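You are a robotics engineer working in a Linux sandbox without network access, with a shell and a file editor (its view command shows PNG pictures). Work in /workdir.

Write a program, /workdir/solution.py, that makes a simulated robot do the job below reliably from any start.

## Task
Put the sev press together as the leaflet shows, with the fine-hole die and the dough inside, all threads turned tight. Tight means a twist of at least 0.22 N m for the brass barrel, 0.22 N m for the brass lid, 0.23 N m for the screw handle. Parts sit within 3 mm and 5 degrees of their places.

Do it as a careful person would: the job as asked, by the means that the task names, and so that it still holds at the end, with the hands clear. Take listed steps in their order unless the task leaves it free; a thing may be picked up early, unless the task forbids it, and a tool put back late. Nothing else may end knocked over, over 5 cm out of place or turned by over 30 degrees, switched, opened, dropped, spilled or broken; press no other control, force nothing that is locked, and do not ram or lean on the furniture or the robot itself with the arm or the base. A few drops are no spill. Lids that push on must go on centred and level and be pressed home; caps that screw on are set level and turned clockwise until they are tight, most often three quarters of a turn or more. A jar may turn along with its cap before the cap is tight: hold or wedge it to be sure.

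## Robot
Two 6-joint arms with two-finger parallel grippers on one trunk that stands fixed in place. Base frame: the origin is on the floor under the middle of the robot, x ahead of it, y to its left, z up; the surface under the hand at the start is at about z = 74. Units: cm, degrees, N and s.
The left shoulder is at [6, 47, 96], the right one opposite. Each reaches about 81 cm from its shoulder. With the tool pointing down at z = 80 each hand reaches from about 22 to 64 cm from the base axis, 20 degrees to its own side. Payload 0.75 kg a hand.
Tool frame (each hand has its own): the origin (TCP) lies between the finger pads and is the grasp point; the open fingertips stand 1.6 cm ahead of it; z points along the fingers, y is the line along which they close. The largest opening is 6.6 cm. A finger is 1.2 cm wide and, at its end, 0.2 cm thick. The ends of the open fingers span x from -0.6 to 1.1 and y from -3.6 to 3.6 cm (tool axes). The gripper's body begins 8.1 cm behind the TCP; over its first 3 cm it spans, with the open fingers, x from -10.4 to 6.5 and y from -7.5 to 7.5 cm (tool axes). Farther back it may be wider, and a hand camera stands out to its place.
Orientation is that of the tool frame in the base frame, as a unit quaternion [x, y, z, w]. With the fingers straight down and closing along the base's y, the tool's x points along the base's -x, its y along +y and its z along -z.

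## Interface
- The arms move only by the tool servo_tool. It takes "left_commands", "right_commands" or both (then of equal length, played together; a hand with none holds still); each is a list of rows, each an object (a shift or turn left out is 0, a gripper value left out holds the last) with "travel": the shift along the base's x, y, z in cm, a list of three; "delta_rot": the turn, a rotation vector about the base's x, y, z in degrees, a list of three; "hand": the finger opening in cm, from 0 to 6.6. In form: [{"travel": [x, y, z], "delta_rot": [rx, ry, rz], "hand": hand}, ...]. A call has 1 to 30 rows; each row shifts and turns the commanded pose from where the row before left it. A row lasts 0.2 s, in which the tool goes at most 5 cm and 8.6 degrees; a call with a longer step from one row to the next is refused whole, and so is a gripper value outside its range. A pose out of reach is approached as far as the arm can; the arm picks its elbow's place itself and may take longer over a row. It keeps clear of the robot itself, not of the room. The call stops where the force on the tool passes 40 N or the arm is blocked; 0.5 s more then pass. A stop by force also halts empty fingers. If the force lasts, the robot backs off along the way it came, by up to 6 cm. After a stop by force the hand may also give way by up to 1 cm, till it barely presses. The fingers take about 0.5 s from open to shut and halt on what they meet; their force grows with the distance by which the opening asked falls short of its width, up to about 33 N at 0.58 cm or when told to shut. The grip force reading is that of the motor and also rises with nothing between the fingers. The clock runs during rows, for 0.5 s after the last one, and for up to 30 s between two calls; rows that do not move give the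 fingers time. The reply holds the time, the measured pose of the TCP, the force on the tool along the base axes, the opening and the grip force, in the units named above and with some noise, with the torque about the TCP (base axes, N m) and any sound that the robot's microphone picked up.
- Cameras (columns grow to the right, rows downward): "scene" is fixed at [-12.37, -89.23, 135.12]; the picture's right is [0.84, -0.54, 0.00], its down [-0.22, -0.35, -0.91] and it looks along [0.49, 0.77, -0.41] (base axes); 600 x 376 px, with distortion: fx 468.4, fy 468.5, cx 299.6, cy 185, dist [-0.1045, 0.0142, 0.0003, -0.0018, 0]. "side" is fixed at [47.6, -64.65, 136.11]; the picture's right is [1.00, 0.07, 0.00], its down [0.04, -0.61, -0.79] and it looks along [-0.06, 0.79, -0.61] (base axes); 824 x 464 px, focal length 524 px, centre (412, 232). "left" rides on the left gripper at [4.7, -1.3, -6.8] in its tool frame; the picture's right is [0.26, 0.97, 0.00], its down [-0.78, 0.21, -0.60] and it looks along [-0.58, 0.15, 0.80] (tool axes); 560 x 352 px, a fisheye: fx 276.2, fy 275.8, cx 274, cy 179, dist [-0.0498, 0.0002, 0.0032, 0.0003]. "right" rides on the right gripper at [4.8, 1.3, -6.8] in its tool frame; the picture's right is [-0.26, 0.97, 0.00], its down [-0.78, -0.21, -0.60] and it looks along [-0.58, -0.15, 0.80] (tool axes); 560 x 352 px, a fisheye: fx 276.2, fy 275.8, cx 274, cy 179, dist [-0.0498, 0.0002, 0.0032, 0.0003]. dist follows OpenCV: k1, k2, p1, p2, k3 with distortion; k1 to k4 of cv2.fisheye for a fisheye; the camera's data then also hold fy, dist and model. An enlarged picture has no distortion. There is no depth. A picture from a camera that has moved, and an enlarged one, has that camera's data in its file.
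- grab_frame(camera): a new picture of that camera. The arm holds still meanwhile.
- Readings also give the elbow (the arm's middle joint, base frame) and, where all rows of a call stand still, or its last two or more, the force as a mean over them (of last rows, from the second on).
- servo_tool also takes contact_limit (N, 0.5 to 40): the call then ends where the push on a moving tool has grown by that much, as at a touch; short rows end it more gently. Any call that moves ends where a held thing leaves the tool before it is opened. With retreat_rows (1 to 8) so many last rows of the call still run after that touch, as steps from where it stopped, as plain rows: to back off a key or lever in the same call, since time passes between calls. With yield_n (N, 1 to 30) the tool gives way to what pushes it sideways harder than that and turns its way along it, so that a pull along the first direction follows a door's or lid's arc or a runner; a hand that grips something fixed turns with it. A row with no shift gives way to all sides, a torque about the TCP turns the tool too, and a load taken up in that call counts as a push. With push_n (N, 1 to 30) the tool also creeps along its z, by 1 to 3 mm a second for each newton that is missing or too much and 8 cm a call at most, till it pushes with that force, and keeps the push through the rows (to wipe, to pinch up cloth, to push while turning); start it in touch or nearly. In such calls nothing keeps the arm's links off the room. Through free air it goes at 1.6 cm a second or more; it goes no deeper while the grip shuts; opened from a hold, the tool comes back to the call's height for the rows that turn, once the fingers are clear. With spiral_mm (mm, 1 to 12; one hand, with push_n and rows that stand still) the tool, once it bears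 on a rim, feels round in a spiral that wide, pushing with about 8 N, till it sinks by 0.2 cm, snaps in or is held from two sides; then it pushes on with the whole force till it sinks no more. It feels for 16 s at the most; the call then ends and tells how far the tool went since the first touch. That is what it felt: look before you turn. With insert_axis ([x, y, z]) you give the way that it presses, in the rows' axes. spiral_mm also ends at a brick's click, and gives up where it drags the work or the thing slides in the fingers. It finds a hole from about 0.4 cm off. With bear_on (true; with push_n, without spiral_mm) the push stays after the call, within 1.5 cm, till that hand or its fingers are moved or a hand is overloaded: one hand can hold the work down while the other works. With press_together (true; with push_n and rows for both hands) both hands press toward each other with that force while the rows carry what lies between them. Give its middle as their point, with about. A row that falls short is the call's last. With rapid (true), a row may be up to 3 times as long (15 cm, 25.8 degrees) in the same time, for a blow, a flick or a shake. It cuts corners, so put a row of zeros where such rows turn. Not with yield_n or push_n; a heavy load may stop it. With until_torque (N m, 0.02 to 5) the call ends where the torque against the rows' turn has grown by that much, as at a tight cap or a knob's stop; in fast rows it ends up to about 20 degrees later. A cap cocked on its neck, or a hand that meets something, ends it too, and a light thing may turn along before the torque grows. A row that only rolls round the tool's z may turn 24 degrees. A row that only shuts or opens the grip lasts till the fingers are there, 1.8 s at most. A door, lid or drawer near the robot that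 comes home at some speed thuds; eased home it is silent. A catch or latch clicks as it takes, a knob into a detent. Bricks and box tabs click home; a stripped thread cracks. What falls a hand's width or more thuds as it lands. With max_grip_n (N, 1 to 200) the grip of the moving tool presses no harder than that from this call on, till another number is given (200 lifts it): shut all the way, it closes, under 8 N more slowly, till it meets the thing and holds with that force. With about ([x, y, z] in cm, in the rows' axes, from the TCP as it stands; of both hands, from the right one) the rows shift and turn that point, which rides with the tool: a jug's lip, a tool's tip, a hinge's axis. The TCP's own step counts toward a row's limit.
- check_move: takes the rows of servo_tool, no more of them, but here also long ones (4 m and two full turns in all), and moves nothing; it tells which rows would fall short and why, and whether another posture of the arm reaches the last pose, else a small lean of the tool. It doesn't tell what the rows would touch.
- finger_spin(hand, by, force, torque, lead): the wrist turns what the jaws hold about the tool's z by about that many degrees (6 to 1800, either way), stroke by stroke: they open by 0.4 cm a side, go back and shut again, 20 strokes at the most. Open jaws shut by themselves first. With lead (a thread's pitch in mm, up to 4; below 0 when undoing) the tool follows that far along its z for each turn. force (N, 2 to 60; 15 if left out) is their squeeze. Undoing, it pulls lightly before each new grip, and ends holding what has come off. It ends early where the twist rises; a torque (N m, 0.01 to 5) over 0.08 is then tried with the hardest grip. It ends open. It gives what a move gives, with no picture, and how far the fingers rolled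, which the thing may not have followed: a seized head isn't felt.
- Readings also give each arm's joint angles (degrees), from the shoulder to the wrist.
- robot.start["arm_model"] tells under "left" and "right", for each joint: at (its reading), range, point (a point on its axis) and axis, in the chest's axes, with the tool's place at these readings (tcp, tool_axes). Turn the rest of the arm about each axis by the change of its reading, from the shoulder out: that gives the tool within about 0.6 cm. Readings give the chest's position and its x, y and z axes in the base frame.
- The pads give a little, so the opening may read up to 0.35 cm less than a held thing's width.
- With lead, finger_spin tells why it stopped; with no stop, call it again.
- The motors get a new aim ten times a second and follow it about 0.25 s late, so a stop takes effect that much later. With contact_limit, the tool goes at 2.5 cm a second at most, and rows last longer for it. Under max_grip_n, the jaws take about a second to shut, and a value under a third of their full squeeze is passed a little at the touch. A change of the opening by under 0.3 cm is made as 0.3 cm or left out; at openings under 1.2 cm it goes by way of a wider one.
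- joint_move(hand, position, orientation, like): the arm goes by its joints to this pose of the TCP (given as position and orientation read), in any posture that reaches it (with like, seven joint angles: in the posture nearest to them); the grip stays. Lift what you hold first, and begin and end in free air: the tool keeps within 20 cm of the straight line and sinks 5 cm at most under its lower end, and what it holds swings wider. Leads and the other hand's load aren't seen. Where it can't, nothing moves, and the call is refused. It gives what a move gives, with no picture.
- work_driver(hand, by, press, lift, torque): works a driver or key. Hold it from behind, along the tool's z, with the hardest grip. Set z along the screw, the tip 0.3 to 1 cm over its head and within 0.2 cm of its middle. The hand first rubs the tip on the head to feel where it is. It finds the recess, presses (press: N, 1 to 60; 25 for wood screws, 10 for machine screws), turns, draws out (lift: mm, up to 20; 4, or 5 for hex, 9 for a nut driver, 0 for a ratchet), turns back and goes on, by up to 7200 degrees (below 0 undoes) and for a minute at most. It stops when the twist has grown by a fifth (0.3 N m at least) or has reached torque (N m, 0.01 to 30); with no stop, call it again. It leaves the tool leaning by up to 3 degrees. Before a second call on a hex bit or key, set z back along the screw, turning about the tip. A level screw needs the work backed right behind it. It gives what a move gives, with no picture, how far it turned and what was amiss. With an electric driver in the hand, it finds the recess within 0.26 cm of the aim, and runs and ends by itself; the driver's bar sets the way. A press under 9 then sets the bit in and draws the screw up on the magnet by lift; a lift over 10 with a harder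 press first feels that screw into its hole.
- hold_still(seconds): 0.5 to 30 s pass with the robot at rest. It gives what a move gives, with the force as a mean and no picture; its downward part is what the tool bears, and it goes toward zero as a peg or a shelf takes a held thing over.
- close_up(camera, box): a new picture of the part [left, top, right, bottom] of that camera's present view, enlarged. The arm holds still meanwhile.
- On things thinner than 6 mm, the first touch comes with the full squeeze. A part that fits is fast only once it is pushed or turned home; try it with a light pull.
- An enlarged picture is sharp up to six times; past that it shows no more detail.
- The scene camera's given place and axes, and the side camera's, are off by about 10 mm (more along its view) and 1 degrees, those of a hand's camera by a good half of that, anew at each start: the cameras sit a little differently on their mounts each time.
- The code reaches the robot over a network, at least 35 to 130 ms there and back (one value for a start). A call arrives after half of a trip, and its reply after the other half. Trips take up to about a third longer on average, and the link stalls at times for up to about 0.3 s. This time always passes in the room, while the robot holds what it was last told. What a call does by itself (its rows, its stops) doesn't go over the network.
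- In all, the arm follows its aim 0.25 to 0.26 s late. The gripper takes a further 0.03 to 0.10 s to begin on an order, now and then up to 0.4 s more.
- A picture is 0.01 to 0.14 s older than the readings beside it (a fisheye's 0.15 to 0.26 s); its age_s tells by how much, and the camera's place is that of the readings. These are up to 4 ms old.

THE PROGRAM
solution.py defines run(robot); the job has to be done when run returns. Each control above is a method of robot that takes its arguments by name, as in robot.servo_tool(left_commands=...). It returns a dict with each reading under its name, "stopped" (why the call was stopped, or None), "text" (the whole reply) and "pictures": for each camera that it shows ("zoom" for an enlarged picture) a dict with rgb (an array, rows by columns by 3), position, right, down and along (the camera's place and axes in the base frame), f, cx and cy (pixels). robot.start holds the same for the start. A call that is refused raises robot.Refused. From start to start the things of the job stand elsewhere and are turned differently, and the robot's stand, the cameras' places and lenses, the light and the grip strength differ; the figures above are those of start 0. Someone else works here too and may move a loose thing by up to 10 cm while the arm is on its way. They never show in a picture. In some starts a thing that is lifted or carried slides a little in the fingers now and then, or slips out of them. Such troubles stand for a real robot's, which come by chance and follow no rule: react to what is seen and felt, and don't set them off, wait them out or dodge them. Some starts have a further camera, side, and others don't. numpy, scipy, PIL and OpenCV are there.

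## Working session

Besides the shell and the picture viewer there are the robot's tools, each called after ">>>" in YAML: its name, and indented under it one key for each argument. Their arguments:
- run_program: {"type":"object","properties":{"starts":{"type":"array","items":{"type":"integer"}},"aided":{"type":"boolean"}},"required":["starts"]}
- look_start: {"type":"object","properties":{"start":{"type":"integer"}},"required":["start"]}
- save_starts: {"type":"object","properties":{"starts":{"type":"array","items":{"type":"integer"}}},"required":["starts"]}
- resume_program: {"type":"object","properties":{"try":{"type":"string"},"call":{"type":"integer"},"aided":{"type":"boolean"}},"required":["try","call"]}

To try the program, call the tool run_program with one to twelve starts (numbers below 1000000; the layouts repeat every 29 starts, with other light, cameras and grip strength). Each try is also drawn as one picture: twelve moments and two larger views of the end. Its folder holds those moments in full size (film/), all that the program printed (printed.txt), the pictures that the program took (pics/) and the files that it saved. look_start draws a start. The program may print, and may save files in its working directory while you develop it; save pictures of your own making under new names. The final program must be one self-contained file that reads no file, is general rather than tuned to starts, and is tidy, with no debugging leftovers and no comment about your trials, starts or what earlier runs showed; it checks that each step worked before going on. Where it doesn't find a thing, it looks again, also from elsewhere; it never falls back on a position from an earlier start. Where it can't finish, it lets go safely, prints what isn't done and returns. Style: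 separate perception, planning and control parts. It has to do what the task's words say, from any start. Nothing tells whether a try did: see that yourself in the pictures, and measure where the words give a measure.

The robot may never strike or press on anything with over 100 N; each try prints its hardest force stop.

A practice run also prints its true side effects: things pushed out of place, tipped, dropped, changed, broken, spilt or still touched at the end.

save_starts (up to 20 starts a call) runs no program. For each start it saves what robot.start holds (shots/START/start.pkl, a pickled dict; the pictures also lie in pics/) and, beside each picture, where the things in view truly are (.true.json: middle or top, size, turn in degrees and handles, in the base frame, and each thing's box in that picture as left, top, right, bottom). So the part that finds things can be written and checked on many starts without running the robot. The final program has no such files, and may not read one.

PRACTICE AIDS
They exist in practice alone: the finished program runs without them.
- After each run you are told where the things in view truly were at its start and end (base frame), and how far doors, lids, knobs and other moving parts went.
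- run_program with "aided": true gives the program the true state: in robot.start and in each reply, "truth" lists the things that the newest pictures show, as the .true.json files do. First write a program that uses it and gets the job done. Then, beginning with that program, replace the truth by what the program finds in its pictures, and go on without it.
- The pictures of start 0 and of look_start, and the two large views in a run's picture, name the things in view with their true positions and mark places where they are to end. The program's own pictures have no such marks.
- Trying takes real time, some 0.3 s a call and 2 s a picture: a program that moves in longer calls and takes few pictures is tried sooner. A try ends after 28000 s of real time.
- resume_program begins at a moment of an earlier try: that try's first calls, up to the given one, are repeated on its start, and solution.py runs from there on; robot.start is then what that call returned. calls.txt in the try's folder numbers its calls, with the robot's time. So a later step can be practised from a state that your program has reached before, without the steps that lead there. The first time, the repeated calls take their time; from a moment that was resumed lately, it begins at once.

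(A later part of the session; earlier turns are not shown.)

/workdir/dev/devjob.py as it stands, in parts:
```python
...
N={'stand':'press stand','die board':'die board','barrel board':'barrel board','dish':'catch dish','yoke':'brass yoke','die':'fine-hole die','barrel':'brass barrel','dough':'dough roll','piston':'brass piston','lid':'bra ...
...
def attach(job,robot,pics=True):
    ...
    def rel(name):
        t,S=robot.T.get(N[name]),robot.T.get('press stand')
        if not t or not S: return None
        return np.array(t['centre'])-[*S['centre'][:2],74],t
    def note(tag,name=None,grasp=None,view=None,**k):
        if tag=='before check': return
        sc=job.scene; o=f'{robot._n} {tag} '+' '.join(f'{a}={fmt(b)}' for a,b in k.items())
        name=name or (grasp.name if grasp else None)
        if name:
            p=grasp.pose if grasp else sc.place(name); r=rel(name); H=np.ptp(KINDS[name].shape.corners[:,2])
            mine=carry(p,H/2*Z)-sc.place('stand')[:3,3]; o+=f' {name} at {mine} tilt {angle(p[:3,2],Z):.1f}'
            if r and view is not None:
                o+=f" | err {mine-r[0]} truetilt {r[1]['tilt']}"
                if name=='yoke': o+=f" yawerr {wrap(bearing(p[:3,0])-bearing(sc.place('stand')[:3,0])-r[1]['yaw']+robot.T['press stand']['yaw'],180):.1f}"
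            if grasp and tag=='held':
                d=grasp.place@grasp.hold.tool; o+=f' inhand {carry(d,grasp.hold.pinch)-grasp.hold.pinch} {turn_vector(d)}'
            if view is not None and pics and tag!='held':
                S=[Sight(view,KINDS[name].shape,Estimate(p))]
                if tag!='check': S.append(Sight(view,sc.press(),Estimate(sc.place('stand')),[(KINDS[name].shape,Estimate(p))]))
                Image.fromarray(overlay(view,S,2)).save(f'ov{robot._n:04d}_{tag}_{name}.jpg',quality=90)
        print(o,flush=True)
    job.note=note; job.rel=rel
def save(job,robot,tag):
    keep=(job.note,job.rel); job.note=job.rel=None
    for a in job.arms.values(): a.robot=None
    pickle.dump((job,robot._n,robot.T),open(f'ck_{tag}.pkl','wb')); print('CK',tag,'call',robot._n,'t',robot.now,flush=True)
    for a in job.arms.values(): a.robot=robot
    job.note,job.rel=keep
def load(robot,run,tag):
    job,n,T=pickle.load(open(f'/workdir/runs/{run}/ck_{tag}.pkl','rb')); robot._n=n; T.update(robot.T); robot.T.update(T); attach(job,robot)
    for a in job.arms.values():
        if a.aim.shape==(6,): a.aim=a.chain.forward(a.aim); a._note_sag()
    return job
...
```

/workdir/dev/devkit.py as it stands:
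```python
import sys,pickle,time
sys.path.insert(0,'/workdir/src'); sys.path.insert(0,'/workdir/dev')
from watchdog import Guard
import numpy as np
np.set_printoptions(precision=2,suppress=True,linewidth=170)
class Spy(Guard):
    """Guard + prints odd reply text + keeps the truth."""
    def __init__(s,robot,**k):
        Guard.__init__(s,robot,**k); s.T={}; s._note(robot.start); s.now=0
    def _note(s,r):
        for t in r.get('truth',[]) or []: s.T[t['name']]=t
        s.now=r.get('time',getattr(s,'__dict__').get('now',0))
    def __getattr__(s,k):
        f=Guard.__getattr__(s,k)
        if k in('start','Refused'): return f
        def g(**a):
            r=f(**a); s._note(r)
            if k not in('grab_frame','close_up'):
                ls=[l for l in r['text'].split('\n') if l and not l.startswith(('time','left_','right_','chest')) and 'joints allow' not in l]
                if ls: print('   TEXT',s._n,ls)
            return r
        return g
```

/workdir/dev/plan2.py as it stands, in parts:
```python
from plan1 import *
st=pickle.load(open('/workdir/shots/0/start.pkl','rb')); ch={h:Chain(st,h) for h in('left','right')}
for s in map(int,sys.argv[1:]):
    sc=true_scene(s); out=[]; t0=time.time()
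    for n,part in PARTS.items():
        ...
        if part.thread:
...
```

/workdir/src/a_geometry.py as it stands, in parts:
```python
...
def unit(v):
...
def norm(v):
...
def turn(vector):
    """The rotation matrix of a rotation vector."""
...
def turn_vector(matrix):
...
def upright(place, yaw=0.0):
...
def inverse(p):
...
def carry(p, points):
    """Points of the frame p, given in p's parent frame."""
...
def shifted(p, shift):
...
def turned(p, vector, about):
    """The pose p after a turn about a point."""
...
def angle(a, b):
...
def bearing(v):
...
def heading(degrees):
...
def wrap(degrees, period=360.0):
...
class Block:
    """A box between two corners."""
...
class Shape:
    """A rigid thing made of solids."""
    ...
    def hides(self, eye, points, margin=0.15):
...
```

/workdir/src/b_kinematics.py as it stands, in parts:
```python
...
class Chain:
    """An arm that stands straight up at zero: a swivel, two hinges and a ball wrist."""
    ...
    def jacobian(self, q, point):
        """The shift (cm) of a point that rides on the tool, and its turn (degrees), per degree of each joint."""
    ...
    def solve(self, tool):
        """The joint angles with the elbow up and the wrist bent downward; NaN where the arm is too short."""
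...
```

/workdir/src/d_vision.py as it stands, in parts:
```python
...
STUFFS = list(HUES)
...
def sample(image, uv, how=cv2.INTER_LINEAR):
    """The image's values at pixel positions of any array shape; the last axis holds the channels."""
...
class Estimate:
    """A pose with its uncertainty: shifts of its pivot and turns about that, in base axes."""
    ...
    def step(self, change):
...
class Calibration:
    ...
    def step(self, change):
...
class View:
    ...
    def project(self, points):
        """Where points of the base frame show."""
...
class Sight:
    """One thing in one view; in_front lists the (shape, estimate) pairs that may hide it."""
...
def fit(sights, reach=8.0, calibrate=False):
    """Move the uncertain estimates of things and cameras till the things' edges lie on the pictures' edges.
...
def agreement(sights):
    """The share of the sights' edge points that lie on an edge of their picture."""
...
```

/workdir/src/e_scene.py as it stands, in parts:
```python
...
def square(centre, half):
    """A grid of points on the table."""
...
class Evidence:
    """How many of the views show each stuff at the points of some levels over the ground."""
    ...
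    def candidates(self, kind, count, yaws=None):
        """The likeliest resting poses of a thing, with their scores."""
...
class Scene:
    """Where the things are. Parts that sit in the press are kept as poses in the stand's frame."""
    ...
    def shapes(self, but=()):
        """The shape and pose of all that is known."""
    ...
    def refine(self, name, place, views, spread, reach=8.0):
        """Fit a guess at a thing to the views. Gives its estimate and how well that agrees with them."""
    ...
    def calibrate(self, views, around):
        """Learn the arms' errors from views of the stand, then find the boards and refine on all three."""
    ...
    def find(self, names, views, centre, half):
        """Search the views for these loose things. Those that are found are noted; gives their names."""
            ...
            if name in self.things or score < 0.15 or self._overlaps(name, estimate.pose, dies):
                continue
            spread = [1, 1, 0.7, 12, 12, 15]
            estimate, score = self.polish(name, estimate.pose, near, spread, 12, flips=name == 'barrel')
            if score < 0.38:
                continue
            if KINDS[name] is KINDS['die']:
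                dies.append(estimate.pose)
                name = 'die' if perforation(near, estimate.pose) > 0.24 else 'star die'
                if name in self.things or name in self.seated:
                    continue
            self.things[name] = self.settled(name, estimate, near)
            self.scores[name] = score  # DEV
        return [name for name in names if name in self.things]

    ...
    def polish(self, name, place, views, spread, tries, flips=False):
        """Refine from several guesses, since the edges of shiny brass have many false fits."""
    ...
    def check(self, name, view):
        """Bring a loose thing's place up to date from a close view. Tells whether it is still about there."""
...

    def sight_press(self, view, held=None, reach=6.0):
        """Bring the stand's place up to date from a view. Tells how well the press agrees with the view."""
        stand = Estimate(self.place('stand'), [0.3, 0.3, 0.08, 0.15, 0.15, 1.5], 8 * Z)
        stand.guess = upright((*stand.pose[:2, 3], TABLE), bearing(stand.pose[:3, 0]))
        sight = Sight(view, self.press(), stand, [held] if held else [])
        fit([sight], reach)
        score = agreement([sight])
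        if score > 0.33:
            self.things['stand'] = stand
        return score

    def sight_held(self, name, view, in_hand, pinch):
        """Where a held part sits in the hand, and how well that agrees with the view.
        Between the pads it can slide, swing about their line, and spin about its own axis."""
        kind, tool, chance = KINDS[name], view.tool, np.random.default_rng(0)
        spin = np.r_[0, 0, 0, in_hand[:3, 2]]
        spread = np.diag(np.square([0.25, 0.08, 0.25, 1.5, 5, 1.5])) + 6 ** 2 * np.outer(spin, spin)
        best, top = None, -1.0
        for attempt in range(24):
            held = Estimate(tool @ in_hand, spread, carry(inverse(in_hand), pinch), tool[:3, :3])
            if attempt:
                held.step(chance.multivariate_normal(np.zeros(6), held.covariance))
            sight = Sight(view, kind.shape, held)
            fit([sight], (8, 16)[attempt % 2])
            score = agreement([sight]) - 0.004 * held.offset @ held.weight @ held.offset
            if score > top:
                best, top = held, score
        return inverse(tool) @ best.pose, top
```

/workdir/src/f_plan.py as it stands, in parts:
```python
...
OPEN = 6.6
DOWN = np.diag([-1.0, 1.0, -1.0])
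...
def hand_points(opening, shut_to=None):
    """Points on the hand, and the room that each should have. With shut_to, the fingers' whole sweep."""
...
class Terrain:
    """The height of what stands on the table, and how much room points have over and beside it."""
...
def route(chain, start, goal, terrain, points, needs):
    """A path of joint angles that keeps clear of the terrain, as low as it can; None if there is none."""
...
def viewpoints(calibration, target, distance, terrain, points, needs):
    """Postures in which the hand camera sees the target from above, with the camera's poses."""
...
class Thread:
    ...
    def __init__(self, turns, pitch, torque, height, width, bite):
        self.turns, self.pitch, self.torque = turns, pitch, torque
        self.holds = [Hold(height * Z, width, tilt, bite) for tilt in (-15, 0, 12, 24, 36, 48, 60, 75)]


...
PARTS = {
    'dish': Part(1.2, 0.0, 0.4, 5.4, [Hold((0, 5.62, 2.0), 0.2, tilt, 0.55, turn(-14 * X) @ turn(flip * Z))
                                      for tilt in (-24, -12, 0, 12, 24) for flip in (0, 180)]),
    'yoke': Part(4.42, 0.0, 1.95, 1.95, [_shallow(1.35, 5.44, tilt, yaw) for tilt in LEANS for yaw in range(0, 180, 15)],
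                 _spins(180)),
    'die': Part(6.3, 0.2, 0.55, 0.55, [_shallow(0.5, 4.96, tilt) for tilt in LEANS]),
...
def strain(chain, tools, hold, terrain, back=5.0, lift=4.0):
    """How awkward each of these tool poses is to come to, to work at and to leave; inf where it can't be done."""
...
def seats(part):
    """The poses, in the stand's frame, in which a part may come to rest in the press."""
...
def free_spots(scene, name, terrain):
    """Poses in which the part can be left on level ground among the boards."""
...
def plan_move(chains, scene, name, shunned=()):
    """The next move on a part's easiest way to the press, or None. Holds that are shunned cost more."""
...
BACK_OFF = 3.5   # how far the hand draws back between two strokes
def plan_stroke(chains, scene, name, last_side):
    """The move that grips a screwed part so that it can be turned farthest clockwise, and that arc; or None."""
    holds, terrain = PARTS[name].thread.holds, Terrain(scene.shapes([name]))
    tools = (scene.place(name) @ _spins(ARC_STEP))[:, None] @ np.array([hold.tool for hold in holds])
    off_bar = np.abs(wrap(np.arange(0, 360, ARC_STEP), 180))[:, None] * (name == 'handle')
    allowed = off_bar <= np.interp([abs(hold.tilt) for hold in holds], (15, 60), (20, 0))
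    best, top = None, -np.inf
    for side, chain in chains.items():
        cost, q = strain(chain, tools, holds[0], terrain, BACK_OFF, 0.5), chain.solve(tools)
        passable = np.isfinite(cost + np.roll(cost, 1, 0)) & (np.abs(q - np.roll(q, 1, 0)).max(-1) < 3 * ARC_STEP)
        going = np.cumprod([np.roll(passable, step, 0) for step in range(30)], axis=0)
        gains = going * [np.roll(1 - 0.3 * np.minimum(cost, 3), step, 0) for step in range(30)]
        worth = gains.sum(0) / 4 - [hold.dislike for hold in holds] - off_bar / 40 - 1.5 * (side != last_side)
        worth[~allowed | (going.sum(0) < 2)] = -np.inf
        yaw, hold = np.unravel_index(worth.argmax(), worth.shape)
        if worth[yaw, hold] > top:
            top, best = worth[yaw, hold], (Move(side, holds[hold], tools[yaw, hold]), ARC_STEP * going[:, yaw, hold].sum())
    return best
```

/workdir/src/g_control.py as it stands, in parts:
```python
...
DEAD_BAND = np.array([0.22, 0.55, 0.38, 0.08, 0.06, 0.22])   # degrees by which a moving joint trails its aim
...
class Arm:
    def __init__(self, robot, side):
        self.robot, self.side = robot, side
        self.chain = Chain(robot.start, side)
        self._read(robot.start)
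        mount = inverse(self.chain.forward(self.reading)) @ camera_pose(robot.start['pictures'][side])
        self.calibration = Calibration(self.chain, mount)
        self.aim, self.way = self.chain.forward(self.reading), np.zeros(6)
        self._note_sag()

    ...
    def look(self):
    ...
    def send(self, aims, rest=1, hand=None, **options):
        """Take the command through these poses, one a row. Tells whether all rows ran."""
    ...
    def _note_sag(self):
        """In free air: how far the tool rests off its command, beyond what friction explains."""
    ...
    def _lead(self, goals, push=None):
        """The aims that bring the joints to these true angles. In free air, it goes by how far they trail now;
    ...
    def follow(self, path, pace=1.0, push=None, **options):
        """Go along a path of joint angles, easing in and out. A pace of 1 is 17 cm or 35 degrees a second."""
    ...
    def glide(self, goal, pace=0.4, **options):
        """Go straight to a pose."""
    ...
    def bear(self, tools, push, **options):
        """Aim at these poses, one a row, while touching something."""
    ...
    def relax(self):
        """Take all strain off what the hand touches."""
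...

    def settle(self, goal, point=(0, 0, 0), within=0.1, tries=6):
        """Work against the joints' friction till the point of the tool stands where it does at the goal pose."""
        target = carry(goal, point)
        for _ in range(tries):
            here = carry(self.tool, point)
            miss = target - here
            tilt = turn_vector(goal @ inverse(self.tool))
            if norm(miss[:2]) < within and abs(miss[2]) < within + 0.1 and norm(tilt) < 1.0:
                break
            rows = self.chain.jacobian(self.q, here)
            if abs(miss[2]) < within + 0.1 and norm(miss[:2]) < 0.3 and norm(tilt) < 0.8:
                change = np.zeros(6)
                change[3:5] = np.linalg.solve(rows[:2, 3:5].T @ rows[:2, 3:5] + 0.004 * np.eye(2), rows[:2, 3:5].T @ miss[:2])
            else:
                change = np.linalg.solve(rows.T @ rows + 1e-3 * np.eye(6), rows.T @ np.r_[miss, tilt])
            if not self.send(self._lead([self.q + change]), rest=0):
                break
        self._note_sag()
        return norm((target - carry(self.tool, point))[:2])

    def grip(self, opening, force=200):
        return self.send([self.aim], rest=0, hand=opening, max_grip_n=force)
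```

```bash
cd /workdir; python3 - <<'E'
p='/workdir/src/f_plan.py'; s=open(p).read()
s=s.replace("for tilt in (-15, 0, 12, 24, 36, 48, 60, 75)]","for tilt in range(0, -80, -12)]")
s=s.replace("""    allowed = off_bar <= np.interp([abs(hold.tilt) for hold in holds], (15, 60), (20, 0))
""","""    tilts = np.abs([hold.tilt for hold in holds])
    allowed = off_bar <= np.interp(tilts, (24, 72), (20, 0))
""").replace("- [hold.dislike for hold in holds] - off_bar","- tilts / 50 - off_bar")
open(p,'w').write(s)
E
cd dev; timeout 550 python3 plan2.py 1 2 3 4 5 12 13 19 21 23 26 27 | sed 's/|dis.*|bar/|bar/'
```

```text
1|bar r60 3 (r-24:140)|dou r24 1|pis r12 1|lid r24 1 (r-24:130)|han r54 3 (l-48:50 r-36:110 x25)|2
2|bar r36 2 (r0:300)|dou r12 1|pis r12 1|lid r12 1 (r-12:170)|han r78 4 (r-24:80 l-24:100 x16)|2
3|bar l60 3 (l0:300)|dou r48 2|pis r36 3|lid r48 3 (l-12:160)|han r54 3 (r-48:30 l-24:130 x23)|2
4|bar r48 3 (l-24:150)|dou r36 2|pis r36 2|lid r36 2 (l-24:140)|han r54 3 (r-48:50 l-24:110 x23)|2
5|bar r48 3 (r0:300)|dou r36 3|pis r12 1|lid r12 1 (r0:300)|han r54 3 (r-24:100 l-36:80 x16)|2
12|bar r105>L r60 3 (r-24:150)|dou r12 1|pis r12 1|lid r12 1 (r-24:130)|han NONE (r-24:80 l-24:100 x16)|3
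13|bar r48 3 (r-24:130)|dou r24 1|pis r24 1|lid r24 1 (r-36:130)|han r54 3 (r-36:90 l-36:90 x16)|2
19|bar r48 4 (r-36:60)|dou r36 2|pis r36 3|lid r36 2 (r-48:80)|han r66 3 (l-48:70 l-48:20 x28)|2
21|bar r48 3 (r-36:130)|dou r24 1|pis r24 1|lid r24 1 (r-36:110)|han r54 3 (l-48:90 r-36:90 x17)|1
23|bar r60 3 (r-24:140)|dou r24 2|pis r12 1|lid r12 1 (r-24:140)|han r54 3 (r-24:70 l-24:110 x16)|2
26|bar r48 2 (r-36:50)|dou r36 2|pis r36 3|lid r36 3 (r-48:80)|han r54 3 (l-48:70 l-72:20 x36)|2
27|bar r48 3 (r-12:160)|dou r12 1|pis r12 1|lid r12 1 (r-12:140)|han r66 3 (r-24:80 l-36:100 x16)|2
```

```bash
cd /workdir; python3 - <<'E'
p='/workdir/src/g_control.py'; s=open(p).read()
old=s[s.index("    def settle("):s.index("    def grip(")]
new='''    def settle(self, goal, point=(0, 0, 0), within=0.1):
        """Work against the joints' friction till the point of the tool stands where it does at the goal pose.
        A joint that moves at all lands a little off, so only those move that are worth it."""
        target, scale = carry(goal, point), 1 / np.array([within, within, 0.2, 0.9, 0.9, 0.9])
        for _ in range(7):
            here = carry(self.tool, point)
            miss = np.r_[target - here, turn_vector(goal @ inverse(self.tool))] * scale
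            rows = self.chain.jacobian(self.q, here) * scale[:, None]
            best, least = None, min(0.8 * miss @ miss, miss @ miss - 0.5)
            for moved in itertools.product((0, 1), repeat=6):
                change = np.linalg.solve((rows * moved).T @ (rows * moved) + 0.1 * np.eye(6), (rows * moved).T @ miss)
                scatter = DEAD_BAND * np.where(change * self.way > 0, 0.25, 0.4) * moved
                left = np.sum((miss - rows @ change) ** 2) + np.sum((rows * scatter) ** 2)
                if left < least:
                    best, least = change, left
            if best is None or not self.send(self._lead([self.q + best]), rest=0):
                break
        self._note_sag()
        return norm((target - carry(self.tool, point))[:2])

'''
s=s.replace(old,new)
open(p,'w').write(s)

p='/workdir/src/e_scene.py'; s=open(p).read()
old=s[s.index("    def sight_press"):]
new='''    def sight_press(self, view, held=None, reach=6.0):
        """Bring the stand's place up to date from a view. Tells whether the press is seen where it should be."""
        stand = Estimate(self.place('stand'), [0.3, 0.3, 0.08, 0.15, 0.15, 1.5], 8 * Z)
        stand.guess = upright((*stand.pose[:2, 3], TABLE), bearing(stand.pose[:3, 0]))
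        sight = Sight(view, self.press(), stand, [held] if held else [])
        fit([sight], reach)
        self.scores['stand'] = agreement([sight])  # DEV
        if agreement([sight]) < 0.33:
            return False
        self.things['stand'] = stand
        return True

    def find_press(self, views):
        """Find the stand again, whether or not it has been moved. Tells whether it was found."""
        before, press = self.place('stand'), self.press()
        ground = square(before[:3, 3], 22)
        found = Evidence(views, ground, np.full(ground.shape[:2], TABLE), (0.9,)).candidates(KINDS['stand'], 3)
        best, top = None, 0.4
        for guess in [before] + [place for _, place, _, _ in found]:
            stand = Estimate(guess @ upright((0, 0, 0), 180 * (guess[:3, 0] @ before[:3, 0] < 0)), [1.5, 1.5, 0.08, 0.15, 0.15, 8])
            sights = [Sight(view, press, stand) for view in views]
            fit(sights, 16)
            if agreement(sights) > top:
                best, top = stand, agreement(sights)
        if best:
            self.things['stand'] = best
        return bool(best)

    def sight_seated(self, name, view):
        """Where a part that was left in the press stands, in the stand's frame; None if it isn't seen there."""
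        self.sight_press(view)
        meant = self.place(name)
        fixed, plain = self.polish(name, meant, [view], [0.05, 0.05, 0.05, 0.3, 0.3, 20 if name == 'handle' else 0.5], 6)
        free, score = self.polish(name, fixed.pose, [view], [0.4, 0.4, 0.5, 5, 5, 2], 16)
        self.scores[name] = (round(plain, 2), round(score, 2))  # DEV
        if score < 0.3:
            return None
        return inverse(self.place('stand')) @ (fixed if plain > score - 0.03 else free).pose

    def dough_inside(self, view):
        """Whether the barrel's mouth shows dough at the height where its top should be."""
        grid = square((0, 0), 1.5).reshape(-1, 2)
        top = carry(self.place('dough'), np.c_[grid, np.full(len(grid), 5.6)])
        back = inverse(self.place('barrel'))
        top = top[~BARREL.hides(carry(back, view.eye.pose[:3, 3]), carry(back, top))]
        stuff = sample(view.stuffs, view.project(top), cv2.INTER_NEAREST)
        self.scores['dough'] = (len(top), int((stuff == STUFFS.index('dough') + 1).sum()), int((stuff > 0).sum()))  # DEV
        return (stuff == STUFFS.index('dough') + 1).sum() > max(3, 0.4 * (stuff > 0).sum())

    def sight_held(self, name, view, in_hand, pinch):
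        """Where a held part sits in the hand, or None if that can't be seen.
        Between the pads it can slide, swing about their line, and spin about its own axis."""
        kind, tool, chance = KINDS[name], view.tool, np.random.default_rng(0)

        def attempt(guess, scatter, reach):
            spin = np.r_[0, 0, 0, guess[:3, 2]]
            spread = np.diag(np.square([0.25, 0.08, 0.25, 1.5, 5, 1.5])) + 6 ** 2 * np.outer(spin, spin)
            held = Estimate(tool @ guess, spread, carry(inverse(guess), pinch), tool[:3, :3])
            held.step(scatter * chance.multivariate_normal(np.zeros(6), held.covariance))
            sight = Sight(view, kind.shape, held)
            fit([sight], reach)
            return agreement([sight]) - 0.004 * held.offset @ held.weight @ held.offset, inverse(tool) @ held.pose

        found = [attempt(in_hand, min(count, 1), (8, 16)[count % 2]) for count in range(24)]
        if max(score for score, _ in found) < 0.42:
            swung = [attempt(turned(in_hand, swing * Y, pinch), 2, 16) for swing in np.linspace(-100, 100, 100)]
            _, rough = max(swung + found, key=lambda one: one[0])
            found += [(score - 0.06, place) for score, place in (attempt(rough, 1, 12) for _ in range(12))]
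        score, place = max(found, key=lambda one: one[0])
        self.scores['held'] = score  # DEV
        return place if score > 0.22 else None
'''
open(p,'w').write(s.replace(old,new))
E
cat > src/h_task.py <<'E'
from g_control import *  # DEV

# ======================================================================================
# The job: survey the table, then bring each part to the press in the leaflet's order.
# ======================================================================================

# Where each hand looks at first: the offset from the stand (ahead, to its own side), the distance,
# the lean of the view (outward, sideways) and the roll of the wrist.
SURVEY = ((0, 0, 30, 25, 0, 0), (0, 0, 28, 20, 20, 100), (-12, 12, 28, 5, 0, 140), (0, 25, 30, 0, 0, 60),
          (-8, 40, 28, 0, 0, 0), (14, 38, 30, 25, 0, -40), (12, 18, 28, 25, 0, -90), (0, 25, 28, -20, 0, -150),
          (0, 0, 28, 20, -20, -100), (0, 0, 38, 45, 0, -20))
# Offsets from the stand of the places at which a lost thing is looked for.
SWEEP = ((0, 0), (-14, -12), (-14, 12), (-10, -32), (10, -20), (10, -42), (-10, 32), (10, 20), (10, 42), (-6, -54), (-6, 54))
SIDES = {'left': 1, 'right': -1}
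FIRST_TOUCH = 0.15   # N m at which a thread that is turned quickly begins to bind


class GiveUp(Exception):
    """The job can't go on."""


class Mishap(Exception):
    """A step went wrong; it can be tried again after another look."""


class Grasp:
    """A part in a hand. place is its pose in the tool's frame."""

    def __init__(self, arm, name, hold):
        self.arm, self.name, self.hold, self.part = arm, name, hold, PARTS[name]
        self.place, self.width = inverse(hold.tool), arm.opening

    @property
    def pose(self):
        return self.arm.tool @ self.place

    @property
    def foot(self):
        return self.place[:3, 3]

    @property
    def holding(self):
        return self.arm.opening > self.width - min(0.5, 0.5 * self.width) and not self.arm.emptied

    def tool_for(self, place):
        return place @ inverse(self.place)

    def easiest(self, places, terrain):
        """The index of that one of the places to which the part is best brought as it is held, or None."""
        cost = strain(self.arm.chain, self.tool_for(places), self.hold, terrain, 3.0, 2.5)
        return int(cost.argmin()) if np.isfinite(cost).any() else None

    def outline(self):
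        """Points on the hand and the part, and the room that each should have."""
        points, needs = hand_points(self.hold.width)
        skin = carry(self.place, KINDS[self.name].shape.skin)
        return np.vstack([points, skin]), np.r_[needs, np.full(len(skin), 0.2)]

    def confirm(self):
        if not self.holding:
            raise Mishap(f'the {self.name} left the fingers')


class Job:
    def __init__(self, robot):
        self.arms = {side: Arm(robot, side) for side in SIDES}
        self.chains = {side: arm.chain for side, arm in self.arms.items()}
        self.scene = Scene()
        self.active = None    # the arm that is out over the table
        self.grasp = None
        self.last_seen = {}
        self.done = []
        self.note = lambda *a, **k: None  # DEV

    def terrain(self):
        return Terrain(self.scene.shapes())

    # ---------------------------------------------------------------------------- moving about

    def travel(self, arm, q, terrain):
        """Take an arm to a posture, over all that is in the way. The other arm makes room first."""
        if self.active not in (None, arm):
            self.park(self.active, terrain)
        self.active = arm
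        outline = self.grasp.outline() if self.grasp else hand_points(OPEN)
        path = route(arm.chain, arm.q, q, terrain, *outline) if np.isfinite(q).all() else None
        if path is None:
            raise Mishap(f'the {arm.side} arm found no way')
        if not arm.follow(path, 0.7 if self.grasp else 1.0):
            raise Mishap(f'the {arm.side} arm was stopped on its way')

    def park(self, arm, terrain):
        self.active = arm
        self.travel(arm, arm.chain.solve(pose((30, 47 * SIDES[arm.side], 104), DOWN)), terrain)
        self.active = None

    def view_of(self, arm, target, distance, terrain, lean=15, aside=0, roll=None):
        """Look at a point from about this direction; gives the view, or None if the arm can't."""
        q, eyes = viewpoints(arm.calibration, target, distance, terrain, *hand_points(OPEN))
        if not len(q):
            return None
        out = unit((target - arm.chain.shoulder) * [1, 1, 0])
        ray = turn(lean * np.cross(out, Z) + aside * SIDES[arm.side] * out) @ -Z
        off = np.degrees(np.arccos(np.clip(unit(target - eyes[:, :3, 3]) @ ray, -1, 1)))
        cost = off / 15 + np.abs(q[:, 5] - (arm.q[5] if roll is None else roll)) / 30
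        if arm.opening < OPEN - 0.3:
            arm.grip(OPEN)
        try:
            self.travel(arm, q[cost.argmin()], terrain)
        except Mishap:
            return None
        return arm.look()

    # ---------------------------------------------------------------------------- looking

    def spot_stand(self):
        """The rough place of the stand, from high over the near part of the table."""
        bare = Terrain([])
        self.park(self.arms['right'], bare)
        for side, place in (('left', (33, 12, 104)), ('left', (36, 25, 104)), ('right', (33, -12, 104)), ('right', (36, -25, 104))):
            arm = self.arms[side]
            self.travel(arm, arm.chain.solve(pose(place, DOWN)), bare)
            ground = square((47, 0), (25, 40))
            found = Evidence([arm.look()], ground, np.full(ground.shape[:2], TABLE), (0.9,)).candidates(KINDS['stand'], 1)
            if found and found[0][0] > 0.3:
                return found[0][1][:3, 3] + 1.2 * Z
        raise GiveUp('the stand was not found')

    def survey(self):
        """Learn the arms' errors and find all things."""
        for _ in range(3):
            stand = self.spot_stand()
            terrain = Terrain([(Shape(Block((-25, -60, 0), (20, 60, 8))), upright((*stand[:2], TABLE))),
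                               (Shape(Block((0, -30, 0), (3, 30, 33))), pose((stand[0] + 14, stand[1], TABLE), turn(33 * Y)))])
            views = [self.view_of(self.arms[side], stand + (ahead, out * sign, 0), distance, terrain, *how)
                     for side, sign in SIDES.items() for ahead, out, distance, *how in SURVEY]
            views = [view for view in views if view]
            self.note('survey views', views=views)  # DEV
            if self.scene.calibrate(views, stand):
                self.scene.find([*PARTS, 'star die'], views, self.scene.place('stand')[:3, 3], (26, 58))
                return
        raise GiveUp('the stand was not seen well enough')

    def look_round(self, point):
        """Views of the table round a point, from three sides."""
        terrain, target = self.terrain(), np.r_[point[:2], TABLE + 2]
        for arm in sorted(self.arms.values(), key=lambda arm: norm(arm.chain.shoulder - target)):
            views = [self.view_of(arm, target, 28, terrain, *how) for how in ((5, 0), (25, 28), (25, -28))]
            if sum(view is not None for view in views) > 1:
                return [view for view in views if view]
        return []

    def search(self, name):
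        """Look for a thing round the place where it was last seen, then all over the table."""
        stand = self.scene.place('stand')[:2, 3]
        points = [self.last_seen[name][:2]] * (name in self.last_seen)
        near = points[0] if points else stand + (0, 25 if name in ('dish', 'yoke', 'die') else -25)
        for point in points + sorted((stand + offset for offset in SWEEP), key=lambda point: norm(point - near)):
            views = self.look_round(point)
            found = views and self.scene.find([name], views, point, 20)
            self.note('search', what=name, point=point, found=found, views=views)  # DEV
            if found:
                return
        raise GiveUp(f'the {name} was not found')

    def lose(self, name, point):
        """Forget where a thing is, but for a point to begin the search at."""
        self.scene.things.pop(name, None)
        self.scene.seated.pop(name, None)
        self.last_seen[name] = point

    def sight_grasp(self, view):
        grasp = self.grasp
        place = self.scene.sight_held(grasp.name, view, grasp.place, grasp.hold.pinch)
        if place is not None:
            grasp.place = place
        self.note('held', grasp=grasp, view=view, score=self.scene.scores['held'])  # DEV
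        return place is not None

    # ---------------------------------------------------------------------------- taking and leaving

    def close_on(self, name, hold):
        arm = self.active
        arm.grip(0, PARTS[name].force)
        self.note('gripped', opening=arm.opening, width=hold.width)  # DEV
        if not max(hold.width - 0.6, 0.3 * hold.width - 0.1) < arm.opening < hold.width + 0.4:
            raise Mishap(f'the {name} is not in the fingers')
        return Grasp(arm, name, hold)

    def take(self, name, move):
        """Grip a loose part and lift it."""
        arm, hold, scene = self.arms[move.side], move.hold, self.scene
        tool = inverse(scene.place(name)) @ move.tool
        self.travel(arm, arm.chain.solve(move.tool @ pose(-5 * Z)), self.terrain())
        arm.grip(hold.opening)
        for gap in (2.0, 0.0):
            view = arm.look()
            seen = scene.check(name, view)
            self.note('check', name=name, view=view, score=scene.scores[name])  # DEV
            if gap and not seen:
                raise Mishap(f'the {name} is not where it was')
            goal = scene.place(name) @ tool @ pose(-gap * Z)
            if not arm.glide(goal, 0.3):
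                raise Mishap(f'the {name} could not be reached')
            arm.settle(goal, hold.pinch, 0.15 if gap else 0.1)
        self.note('at grip', miss=carry(inverse(goal), carry(arm.tool, hold.pinch)) - hold.pinch)  # DEV
        self.grasp = self.close_on(name, hold)
        self.lose(name, goal[:3, 3])
        arm.glide(shifted(arm.tool, 3 * Z), 0.3)
        self.grasp.confirm()
        self.sight_grasp(arm.look())

    def release(self, opening, back=5.0):
        arm, self.grasp = self.active, None
        arm.relax()
        arm.grip(opening)
        if not arm.glide(arm.tool @ pose(-back * Z), 0.3) and not arm.stopped:
            arm.glide(shifted(arm.tool, 0.6 * back * Z), 0.3)

    def put_down(self, spots):
        """Leave the held part on the table, at one of these spots."""
        grasp, terrain = self.grasp, self.terrain()
        arm, places = grasp.arm, (spots[:, None] @ grasp.part.spins).reshape(-1, 4, 4)
        index = grasp.easiest(places, terrain)
        if index is None:
            raise Mishap(f'the {grasp.name} can not be put down there')
        place = places[index]
        self.travel(arm, arm.chain.solve(grasp.tool_for(shifted(place, 2.5 * Z))), terrain)
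        self.sight_grasp(arm.look())
        arm.glide(grasp.tool_for(shifted(place, 0.8 * Z)), 0.2)
        arm.settle(grasp.tool_for(shifted(place, 0.8 * Z)), grasp.foot, 0.3)
        grasp.confirm()
        arm.bear([grasp.tool_for(shifted(place, height * Z)) for height in (0.5, 0.2, 0, -0.2)], (-Z, grasp.foot))
        self.note('put down', grasp=grasp, height=grasp.pose[2, 3] - place[2, 3])  # DEV
        self.scene.things[grasp.name] = Estimate(shifted(place, (grasp.pose - place)[:3, 3] * [1, 1, 0]))
        self.release(grasp.hold.opening)

    # ---------------------------------------------------------------------------- into the press

    def hover(self, seat, height):
        """Hold the part at this height over its seat, and look at both."""
        grasp, scene = self.grasp, self.scene
        goal = grasp.tool_for(shifted(scene.place('stand') @ seat, height * Z))
        if not grasp.arm.glide(goal, 0.2):
            raise Mishap(f'the {grasp.name} could not be brought over its place')
        grasp.arm.settle(goal, grasp.foot, 0.15)
        grasp.confirm()
        view = grasp.arm.look()
        self.sight_grasp(view)
        seen = scene.sight_press(view, (KINDS[grasp.name].shape, Estimate(grasp.pose)))
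        self.note('press', grasp=grasp, view=view, score=scene.scores['stand'])  # DEV
        return seen

    def lower(self, seat):
        """Lower the part into its place, feeling round for the way in where it catches. Tells whether it went in."""
        grasp = self.grasp
        arm, part, place = grasp.arm, grasp.part, self.scene.place('stand') @ seat

        def height():
            return grasp.pose[2, 3] - place[2, 3]

        def over(level, offset=(0, 0, 0)):
            return grasp.tool_for(shifted(place, offset + level * Z))

        miss = arm.settle(over(part.entry + 0.5), grasp.foot, 0.06)
        self.note('lined up', grasp=grasp, miss=miss)  # DEV
        arm.bear([over(level) for level in np.arange(height() - 0.3, part.release - 0.45, -0.25)], ((0, 0, 0), grasp.foot))
        self.note('lowered', grasp=grasp, height=height())  # DEV
        for radius in (0.25, 0.45) if part.firm else (0.12,):
            if height() < part.release + 0.15 or not grasp.holding:
                break
            level = max(height() - 0.5, part.release - 0.3)
            ring = [radius * min(1, a / 120, (720 - a) / 120) * heading(a) for a in range(40, 721, 40)]
            arm.bear([over(level, offset) for offset in ring], (-1.5 * Z * part.firm, grasp.foot))
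            if height() > part.release + 0.15:
                arm.bear([over(part.release - 0.3)], (-1.0 * Z, grasp.foot))
            self.note('wiggled', grasp=grasp, height=height())  # DEV
        grasp.confirm()
        return height() < part.release + min(0.35, 0.55 * (part.entry - part.release))

    def insert(self):
        """Bring the held part to its place in the press and leave it there."""
        grasp, scene, terrain = self.grasp, self.scene, self.terrain()
        arm, part, options = grasp.arm, grasp.part, seats(grasp.part)
        index = grasp.easiest(shifted(scene.place('stand'), (part.release + 0.15) * Z) @ options, terrain)
        if index is None:
            raise Mishap(f'the {grasp.name} can not be put in as it is held')
        seat = options[index]
        self.travel(arm, arm.chain.solve(grasp.tool_for(shifted(scene.place('stand') @ seat, (part.clear + 1.8) * Z))), terrain)
        if not any([self.hover(seat, part.clear + 1.8), self.hover(seat, part.entry + 0.9)]):
            raise Mishap('the press is not where it was')
        for _ in range(4):
            self.hover(seat, part.entry + 0.55)
            if self.lower(seat):
                scene.seated[grasp.name] = seat
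                self.release(grasp.hold.opening)
                return
            arm.relax()
            self.hover(seat, part.entry + 0.9)
        raise Mishap(f'the {grasp.name} would not go in')

    def inspect(self, name):
        """Look at a part that was left in the press. If it is not in its place, it counts as loose again."""
        scene, seat, stand = self.scene, self.scene.seated[name], self.scene.place('stand')
        target, astray = carry(stand @ seat, KINDS[name].shape.corners[:, 2].max() * Z), []
        for lean, aside in ((0, 0), (15, 15), (15, -15)) if name == 'dough' else ((45, 0), (35, 35), (35, -35)):
            view = self.view_of(self.active, target, 20, self.terrain(), lean, aside)
            if view is None:
                continue
            place = (seat if scene.dough_inside(view) else None) if name == 'dough' else scene.sight_seated(name, view)
            self.note('inspect', name=name, view=view, score=scene.scores[name], off=None if place is None else place[:3, 3] - seat[:3, 3], lean=None if place is None else angle(place[:3, 2], Z))  # DEV
            if place is None:
                continue
            middle = carry(place, KINDS[name].middle) - carry(seat, KINDS[name].middle)
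            if norm(middle[:2]) < 0.25 and abs(middle[2]) < 0.3 and angle(place[:3, 2], Z) < 4:
                scene.seated[name] = upright(seat[:3, 3], bearing(place[:3, 0])) if name == 'handle' else seat
                return
            astray.append(place)
        self.lose(name, target)
        if astray:
            scene.things[name] = Estimate(scene.place('stand') @ astray[0])
        raise Mishap(f'the {name} is not in its place')

    # ---------------------------------------------------------------------------- threads

    def sight_screwed(self, name):
        """Bring the press, and the way in which the handle points, up to date."""
        view = self.active.look()
        if name == 'handle':
            estimate, score = self.scene.polish(name, self.scene.place(name), [view], [0.15, 0.15, 0.2, 0.5, 0.5, 25], 12)
            if score > 0.3:
                yaw = bearing((inverse(self.scene.place('stand')) @ estimate.pose)[:3, 0])
                self.scene.seated[name] = upright(self.scene.seated[name][:3, 3], yaw)
        seen = self.scene.sight_press(view)
        self.note('screwed', name=name, view=view, score=self.scene.scores['stand'])  # DEV
        return seen

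    def grip_screwed(self, name, move):
        arm, scene = self.arms[move.side], self.scene
        self.travel(arm, arm.chain.solve(move.tool @ pose(-BACK_OFF * Z)), self.terrain())
        if abs(arm.opening - move.hold.opening) > 0.3:
            arm.grip(move.hold.opening)
        tool = inverse(scene.place(name)) @ move.tool
        if not self.sight_screwed(name):
            raise Mishap('the press is not where it was')
        goal = scene.place(name) @ tool
        if not arm.glide(goal, 0.3):
            raise Mishap(f'the {name} could not be reached')
        arm.settle(goal, move.hold.pinch, 0.15)
        return self.close_on(name, move.hold)

    def twist(self, grasp, arc, step, torque):
        """Turn a screwed part clockwise in one go, by the arc at most. Gives how far the hand went, and whether
        the torque stopped it."""
        arm, scene, pitch = grasp.arm, self.scene, grasp.part.thread.pitch
        arm.relax()
        start, axis = arm.tool, scene.place(grasp.name)[:3, 3]
        centring = (axis - carry(start, grasp.hold.pinch)) * [1, 1, 0]
        arc = min(arc, 28 * step)
        tools = [shifted(turned(shifted(start, centring * min(1, a / 45)), -a * Z, axis), -a / 360 * pitch * Z)
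                 for a in np.linspace(0, arc, int(arc / step) + 2)[1:]]
        arm.bear(tools, (-2 * Z, grasp.foot), rest=0, until_torque=torque)
        went = wrap(-turn_vector(arm.tool @ inverse(start))[2] - arc / 2) + arc / 2
        scene.seated[grasp.name] = scene.seated[grasp.name] @ upright(-went / 360 * pitch * Z, -went)
        self.note('twist', arc=arc, went=went, stop=arm.bound, M=arm.torque, F=arm.force, z=carry(arm.tool, grasp.hold.pinch)[2] - TABLE)  # DEV
        return went, arm.bound

    def screw(self, name):
        """Turn a part down its thread, stroke by stroke, till it has twice withstood the full torque."""
        part, thread = PARTS[name], PARTS[name].thread
        stops = 0
        for _ in range(60):
            planned = plan_stroke(self.chains, self.scene, name, self.active and self.active.side)
            if planned is None:
                raise Mishap(f'the {name} can not be reached for turning')
            move, arc = planned
            self.note('stroke', side=move.side, tilt=move.hold.tilt, arc=arc)  # DEV
            grasp = self.grip_screwed(name, move)
            for _ in range(12):
                if arc < 5 or stops > 2 or not grasp.holding:
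                    break
                if stops:
                    went, bound = self.twist(grasp, min(arc, 45), 2.0, thread.torque)
                else:
                    went, bound = self.twist(grasp, arc, 7 / (1 - move.hold.tilt / 40), FIRST_TOUCH)
                arc, stops = arc - went, stops + 1 if bound else stops * (went < 30)
            self.release(move.hold.opening, BACK_OFF)
            if name == 'handle':
                self.sight_screwed(name)
            turns = (part.seat - self.scene.seated[name][2, 3]) / thread.pitch
            if stops > 2 and turns > 0.6 * thread.turns:
                break
            if turns > thread.turns + 1.2:
                print(f'The {name} turns on past the end of its thread.')
                break
            stops *= stops < 3
        else:
            raise Mishap(f'the {name} did not come tight')
        self.note('tight', turns=turns)  # DEV
        yaw = bearing(self.scene.seated[name][:3, 0])
        self.scene.seated[name] = upright((part.seat - thread.turns * thread.pitch) * Z, yaw)

    # ---------------------------------------------------------------------------- the whole job

    def recover(self, name):
        """After a mishap: free the hand, and find the press again."""
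        scene, grasp, arm = self.scene, self.grasp, self.active
        if grasp and grasp.holding:
            try:
                arm.relax()
                arm.glide(shifted(arm.tool, 3 * Z), 0.2)
                self.sight_grasp(arm.look())
                self.put_down(free_spots(scene, name, self.terrain()))
            except Mishap as mishap:
                print(f'Also, {mishap}.')
        elif name in scene.things and not scene.things[name].in_press(scene):
            self.lose(name, scene.place(name)[:3, 3])
        if self.grasp:
            self.lose(name, arm.tool[:3, 3])
        if arm and (self.grasp or arm.opening < OPEN - 0.3):
            self.release(min(OPEN, arm.opening + 2.2), 3.0)
        views = self.look_round(scene.place('stand')[:3, 3])
        if not (views and scene.find_press(views)):
            raise GiveUp('the press was not found again')

    def install(self, name):
        scene, shunned = self.scene, []
        for _ in range(10):
            try:
                if name not in scene.seated:
                    if name not in scene.things:
                        self.search(name)
                    move = plan_move(self.chains, scene, name, shunned)
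                    if move is None:
                        raise Mishap(f'there is no way to take the {name}')
                    self.note('move', side=move.side, tilt=move.hold.tilt, hop=move.spot is not None, cost=move.cost)  # DEV
                    shunned.append((move.side, move.hold))
                    self.take(name, move)
                    if move.spot is not None:
                        self.put_down(move.spot[None])
                        continue
                    self.insert()
                    self.inspect(name)
                if PARTS[name].thread:
                    self.screw(name)
                    self.inspect(name)
                self.done.append(name)
                return
            except Mishap as mishap:
                print(f'Trying again: {mishap}.')
                self.recover(name)
        raise GiveUp(f'the {name} could not be fitted')

    def stand_clear(self):
        for arm in [self.active] * bool(self.active):
            try:
                self.park(arm, self.terrain())
            except Mishap:
                arm.glide(arm.tool @ pose(-6 * Z), 0.3)

    def run(self):
        try:
            self.survey()
            for name in PARTS:
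                if name not in self.scene.things:
                    self.search(name)
            for name in PARTS:
                self.install(name)
        except (GiveUp, Mishap) as reason:
            print(f'Giving up: {reason}.')
        self.stand_clear()
        left = [name for name in PARTS if name not in self.done]
        print('Not done: ' + ', '.join(left) + '.' if left else 'The press is put together.')


def run(robot):
    Job(robot).run()
E
grep -n "stopped" src/g_control.py; grep -h "held thing left" runs/*/printed.txt | head -3
```

```text
41:        self.stopped, self.text = reply['stopped'], reply['text']
72:            if self.stopped:
   TEXT ['stopped in row 4 (right hand): the held thing left the tool; the commanded pose is now the measured one']
STOP stopped in row 4 (right hand): the held thing left the tool; the commanded pose is now the measured one
   TEXT ['stopped in row 4 (right hand): the held thing left the tool; the commanded pose is now the measured one']
```

```bash
cd /workdir; grep -h "gripped" runs/016*/printed.txt runs/02[1-4]*/printed.txt | head -12; python3 - <<'E'
p='/workdir/src/g_control.py'; s=open(p).read()
s=s.replace("""        self.stopped, self.text = reply['stopped'], reply['text']
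""","""        self.stopped = reply.get('stopped') or ''
        self.bound = 'torque' in self.stopped
        self.emptied |= 'left the tool' in self.stopped
""")
s=s.replace("""        self.chain = Chain(robot.start, side)
""","""        self.chain = Chain(robot.start, side)
        self.emptied = False
""")
s=s.replace("""    def grip(self, opening, force=200):
""","""    def grip(self, opening, force=200):
        self.emptied = False
""")
open(p,'w').write(s)

p='/workdir/src/e_scene.py'; s=open(p).read()
s=s.replace("""        meant = self.place(name)
        fixed, plain = self.polish(name, meant, [view], [0.05, 0.05, 0.05, 0.3, 0.3, 20 if name == 'handle' else 0.5], 6)
""","""        yaws = range(0, 180, 10) if name == 'handle' else (0,)
        fixed, plain = max((self.refine(name, self.place(name) @ upright((0, 0, 0), yaw), [view], [0.05] * 3 + [0.3, 0.3, len(yaws) / 3])
                            for yaw in yaws), key=lambda one: one[1])
""")
open(p,'w').write(s)

p='/workdir/src/h_task.py'; s=open(p).read()
old=s[s.index("    def inspect(self"):s.index("    # ---------------------------------------------------------------------------- threads")]
new='''    def inspect(self, name):
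        """Look at a part that was left in the press. Tells whether it is in its place, and where else it showed."""
        scene, seat, astray = self.scene, self.scene.seated[name], None
        target = carry(scene.place(name), KINDS[name].shape.corners[:, 2].max() * Z)
        arm = self.active or self.nearest(target)[0]
        for lean, aside in ((0, 0), (15, 15), (15, -15)) if name == 'dough' else ((45, 0), (35, 35), (35, -35)):
            view = self.view_of(arm, target, 20, self.terrain(), lean, aside)
            if view is None:
                continue
            place = (seat if scene.dough_inside(view) else None) if name == 'dough' else scene.sight_seated(name, view)
            self.note('inspect', name=name, view=view, score=scene.scores[name], off=None if place is None else place[:3, 3] - seat[:3, 3], lean=None if place is None else angle(place[:3, 2], Z))  # DEV
            if place is None:
                continue
            off = carry(place, KINDS[name].middle) - carry(seat, KINDS[name].middle)
            if norm(off[:2]) < 0.25 and abs(off[2]) < 0.3 and angle(place[:3, 2], Z) < 4:
                scene.seated[name] = upright(seat[:3, 3], bearing(place[:3, 0])) if name == 'handle' else seat
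                return True, None
            astray = place
        return False, astray

    def accept(self, name):
        """Tells whether a part that was left in the press is in its place. If not, it counts as loose again."""
        good, astray = self.inspect(name)
        if not good:
            self.lose(name, self.scene.place(name)[:3, 3])
        if astray is not None:
            self.scene.things[name] = Estimate(self.scene.place('stand') @ astray)
        return good

'''
s=s.replace(old,new)
s=s.replace('''    def terrain(self):
        return Terrain(self.scene.shapes())
''','''    def terrain(self):
        return Terrain(self.scene.shapes())

    def nearest(self, point):
        return sorted(self.arms.values(), key=lambda arm: norm(arm.chain.shoulder - point))
''')
s=s.replace("for arm in sorted(self.arms.values(), key=lambda arm: norm(arm.chain.shoulder - target)):","for arm in self.nearest(target):")
s=s.replace('''        points = [self.last_seen[name][:2]] * (name in self.last_seen)
''','''        points = [self.last_seen[name][:2]] * (name in self.last_seen)
        if points and norm(points[0] - stand) < 7:
            self.scene.seated[name] = seats(PARTS[name])[0]
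            if self.accept(name) or name in self.scene.things:
                return
''')
s=s.replace('''        tool = inverse(scene.place(name)) @ move.tool
        self.travel(arm, arm.chain.solve(move.tool @ pose(-5 * Z)), self.terrain())
        arm.grip(hold.opening)
        for gap''','''        tool = inverse(scene.place(name)) @ move.tool
        try:
            self.travel(arm, arm.chain.solve(move.tool @ pose(-5 * Z)), self.terrain())
            self.reach_for(name, hold, tool)
            self.grasp = self.close_on(name, hold)
        finally:
            self.lose(name, scene.place(name)[:3, 3])
        arm.glide(shifted(arm.tool, 3 * Z), 0.3)
        self.grasp.confirm()
        self.sight_grasp(arm.look())

    def reach_for(self, name, hold, tool):
        """Bring the open fingers round a loose part, looking at it on the way. tool is their pose in its frame."""
        arm, scene = self.active, self.scene
        arm.grip(hold.opening)
        for gap''')
s=s.replace('''        self.grasp = self.close_on(name, hold)
        self.lose(name, goal[:3, 3])
        arm.glide(shifted(arm.tool, 3 * Z), 0.3)
        self.grasp.confirm()
        self.sight_grasp(arm.look())
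''','')
s=s.replace('''        elif name in scene.things and not scene.things[name].in_press(scene):
            self.lose(name, scene.place(name)[:3, 3])
''','')
old=s[s.index("    def install(self"):s.index("    def stand_clear")]
new='''    def bring(self, name, shunned):
        """Bring a loose part into the press, or to a spot on its way there."""
        move = plan_move(self.chains, self.scene, name, shunned)
        if move is None:
            self.lose(name, self.scene.place(name)[:3, 3])
            raise Mishap(f'there is no way to take the {name}')
        self.note('move', side=move.side, tilt=move.hold.tilt, hop=move.spot is not None, cost=move.cost)  # DEV
        shunned.append((move.side, move.hold))
        self.take(name, move)
        if move.spot is not None:
            return self.put_down(move.spot[None])
        self.insert()
        if not self.accept(name):
            raise Mishap(f'the {name} is not in its place')

    def tighten(self, name):
        self.screw(name)
        good, astray = self.inspect(name)
        if not good:
            if astray is not None:
                self.scene.seated[name][2, 3] = min(astray[2, 3], PARTS[name].seat)
            raise Mishap(f'the {name} is not seen to be down')

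    def install(self, name):
        scene, shunned = self.scene, []
        for _ in range(14):
            try:
                if name in scene.things:
                    self.bring(name, shunned)
                elif name not in scene.seated:
                    self.search(name)
                if name in scene.seated:
                    if PARTS[name].thread:
                        self.tighten(name)
                    return self.done.append(name)
            except Mishap as mishap:
                print(f'Trying again: {mishap}.')
                self.recover(name)
        raise GiveUp(f'the {name} could not be fitted')

'''
s=s.replace(old,new)
open(p,'w').write(s)

p='/workdir/dev/devjob.py'; s=open(p).read()
s=s.replace("""        if tag=='before check': return
""","""        views=k.pop('views',None)
        if views:
            pickle.dump(([(v.calibration is job.arms['left'].calibration,v.reading,v.rgb,v.focal,v.middle,v.dist) for v in views],{h:a.calibration for h,a in job.arms.items()},job.scene,dict(robot.T)),open(f'views{robot._n:04d}.pkl','wb'))
""")
s=s.replace("if view is not None and pics and tag!='held':","if view is not None and pics and tag not in('held','screwed'):")
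s=s.replace("if tag!='check': S.append","if tag!='check' and 'stand' in sc.things: S.append")
s=s.replace("if name=='yoke': o+=","if name in('yoke','handle'): o+=")
s=s.replace("print(o,flush=True)","print(o,file=robot.log,flush=True)")
s=s.replace("print('CK',tag,'call',robot._n,'t',robot.now,flush=True)","print('CK',tag,'call',robot._n,'t',robot.now,file=robot.log,flush=True)")
s=s.replace("    keep=(job.note,job.rel); job.note=job.rel=None","    keep=(job.note,job.rel); job.note=job.rel=None")
s+='''
def found_report(job,robot):
    sc=job.scene; out=[]
    for n in (*PARTS,'star die','die board','barrel board','leaflet'):
        if n not in sc.things: out.append(f'{n}:MISSING'); continue
        if n not in PARTS or N[n] not in robot.T: continue
        p=sc.place(n); r,t=job.rel(n); e=carry(p,np.ptp(KINDS[n].shape.corners[:,2])/2*Z)-sc.place('stand')[:3,3]-r
        out.append(f"{n[:3]}:{sc.scores[n]:.2f}/{norm(e):.1f}/{angle(p[:3,2],Z)-t['tilt']:.0f}")
    print('FOUND',*out,file=robot.log,flush=True)
def full(robot,resume=None,total=4000,upto=None):
    """the whole job with checkpoints and a short summary"""
    import builtins,traceback,h_task
    robot=Spy(robot,total=total,calls=5000)
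    def pr(*a,**k): builtins.print(robot._n,*a,flush=True); builtins.print(robot._n,'PRINT',*a,file=robot.log,flush=True)
    h_task.print=pr
    job=load(robot,*resume) if resume else Job(robot); attach(job,robot)
    cls=type(job); inst,surv=cls.install,cls.survey
    def install(self,name):
        if name in self.done: return
        save(self,robot,name)
        if name==upto: raise GiveUp('upto')
        inst(self,name)
    def survey(self):
        if 'stand' not in self.scene.things: surv(self); found_report(self,robot)
    cls.install,cls.survey=install,survey
    if resume:
        sr=cls.search; cls.search=lambda self,name: None if name in self.done else sr(self,name)
    try: job.run()
    except Exception: traceback.print_exc(file=sys.stdout)
'''
open(p,'w').write(s)
p='/workdir/dev/devkit.py'; s=open(p).read()
s=s.replace("s._note(robot.start); s.now=0","s._note(robot.start); s.now=0; s.log=open('log.txt','w')").replace("print('   TEXT',s._n,ls)","print('   TEXT',s._n,ls,file=s.log,flush=True)")
open(p,'w').write(s)
E
sed -i 's/self.scene.things:\n                    self.search/X/' src/h_task.py
cat > solution.py <<'E'
import sys; sys.path.insert(0,'/workdir/dev')
from devjob import *
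def run(robot): full(robot)
E
python3 -m pyflakes src/h_task.py 2>&1 | grep -v "may be undefined" | head; python3 -c "
import sys; sys.path.insert(0,'/workdir/dev'); import devjob"
```

```text
63 gripped opening=0.35 width=0.20
102 gripped opening=5.54 width=5.44
137 gripped opening=4.86 width=4.96
378 gripped opening=3.78 width=4.20
413 gripped opening=1.31 width=1.38
452 gripped opening=2.94 width=2.94
612 gripped opening=0.90 width=0.94
python3.13: No module named pyflakes
```

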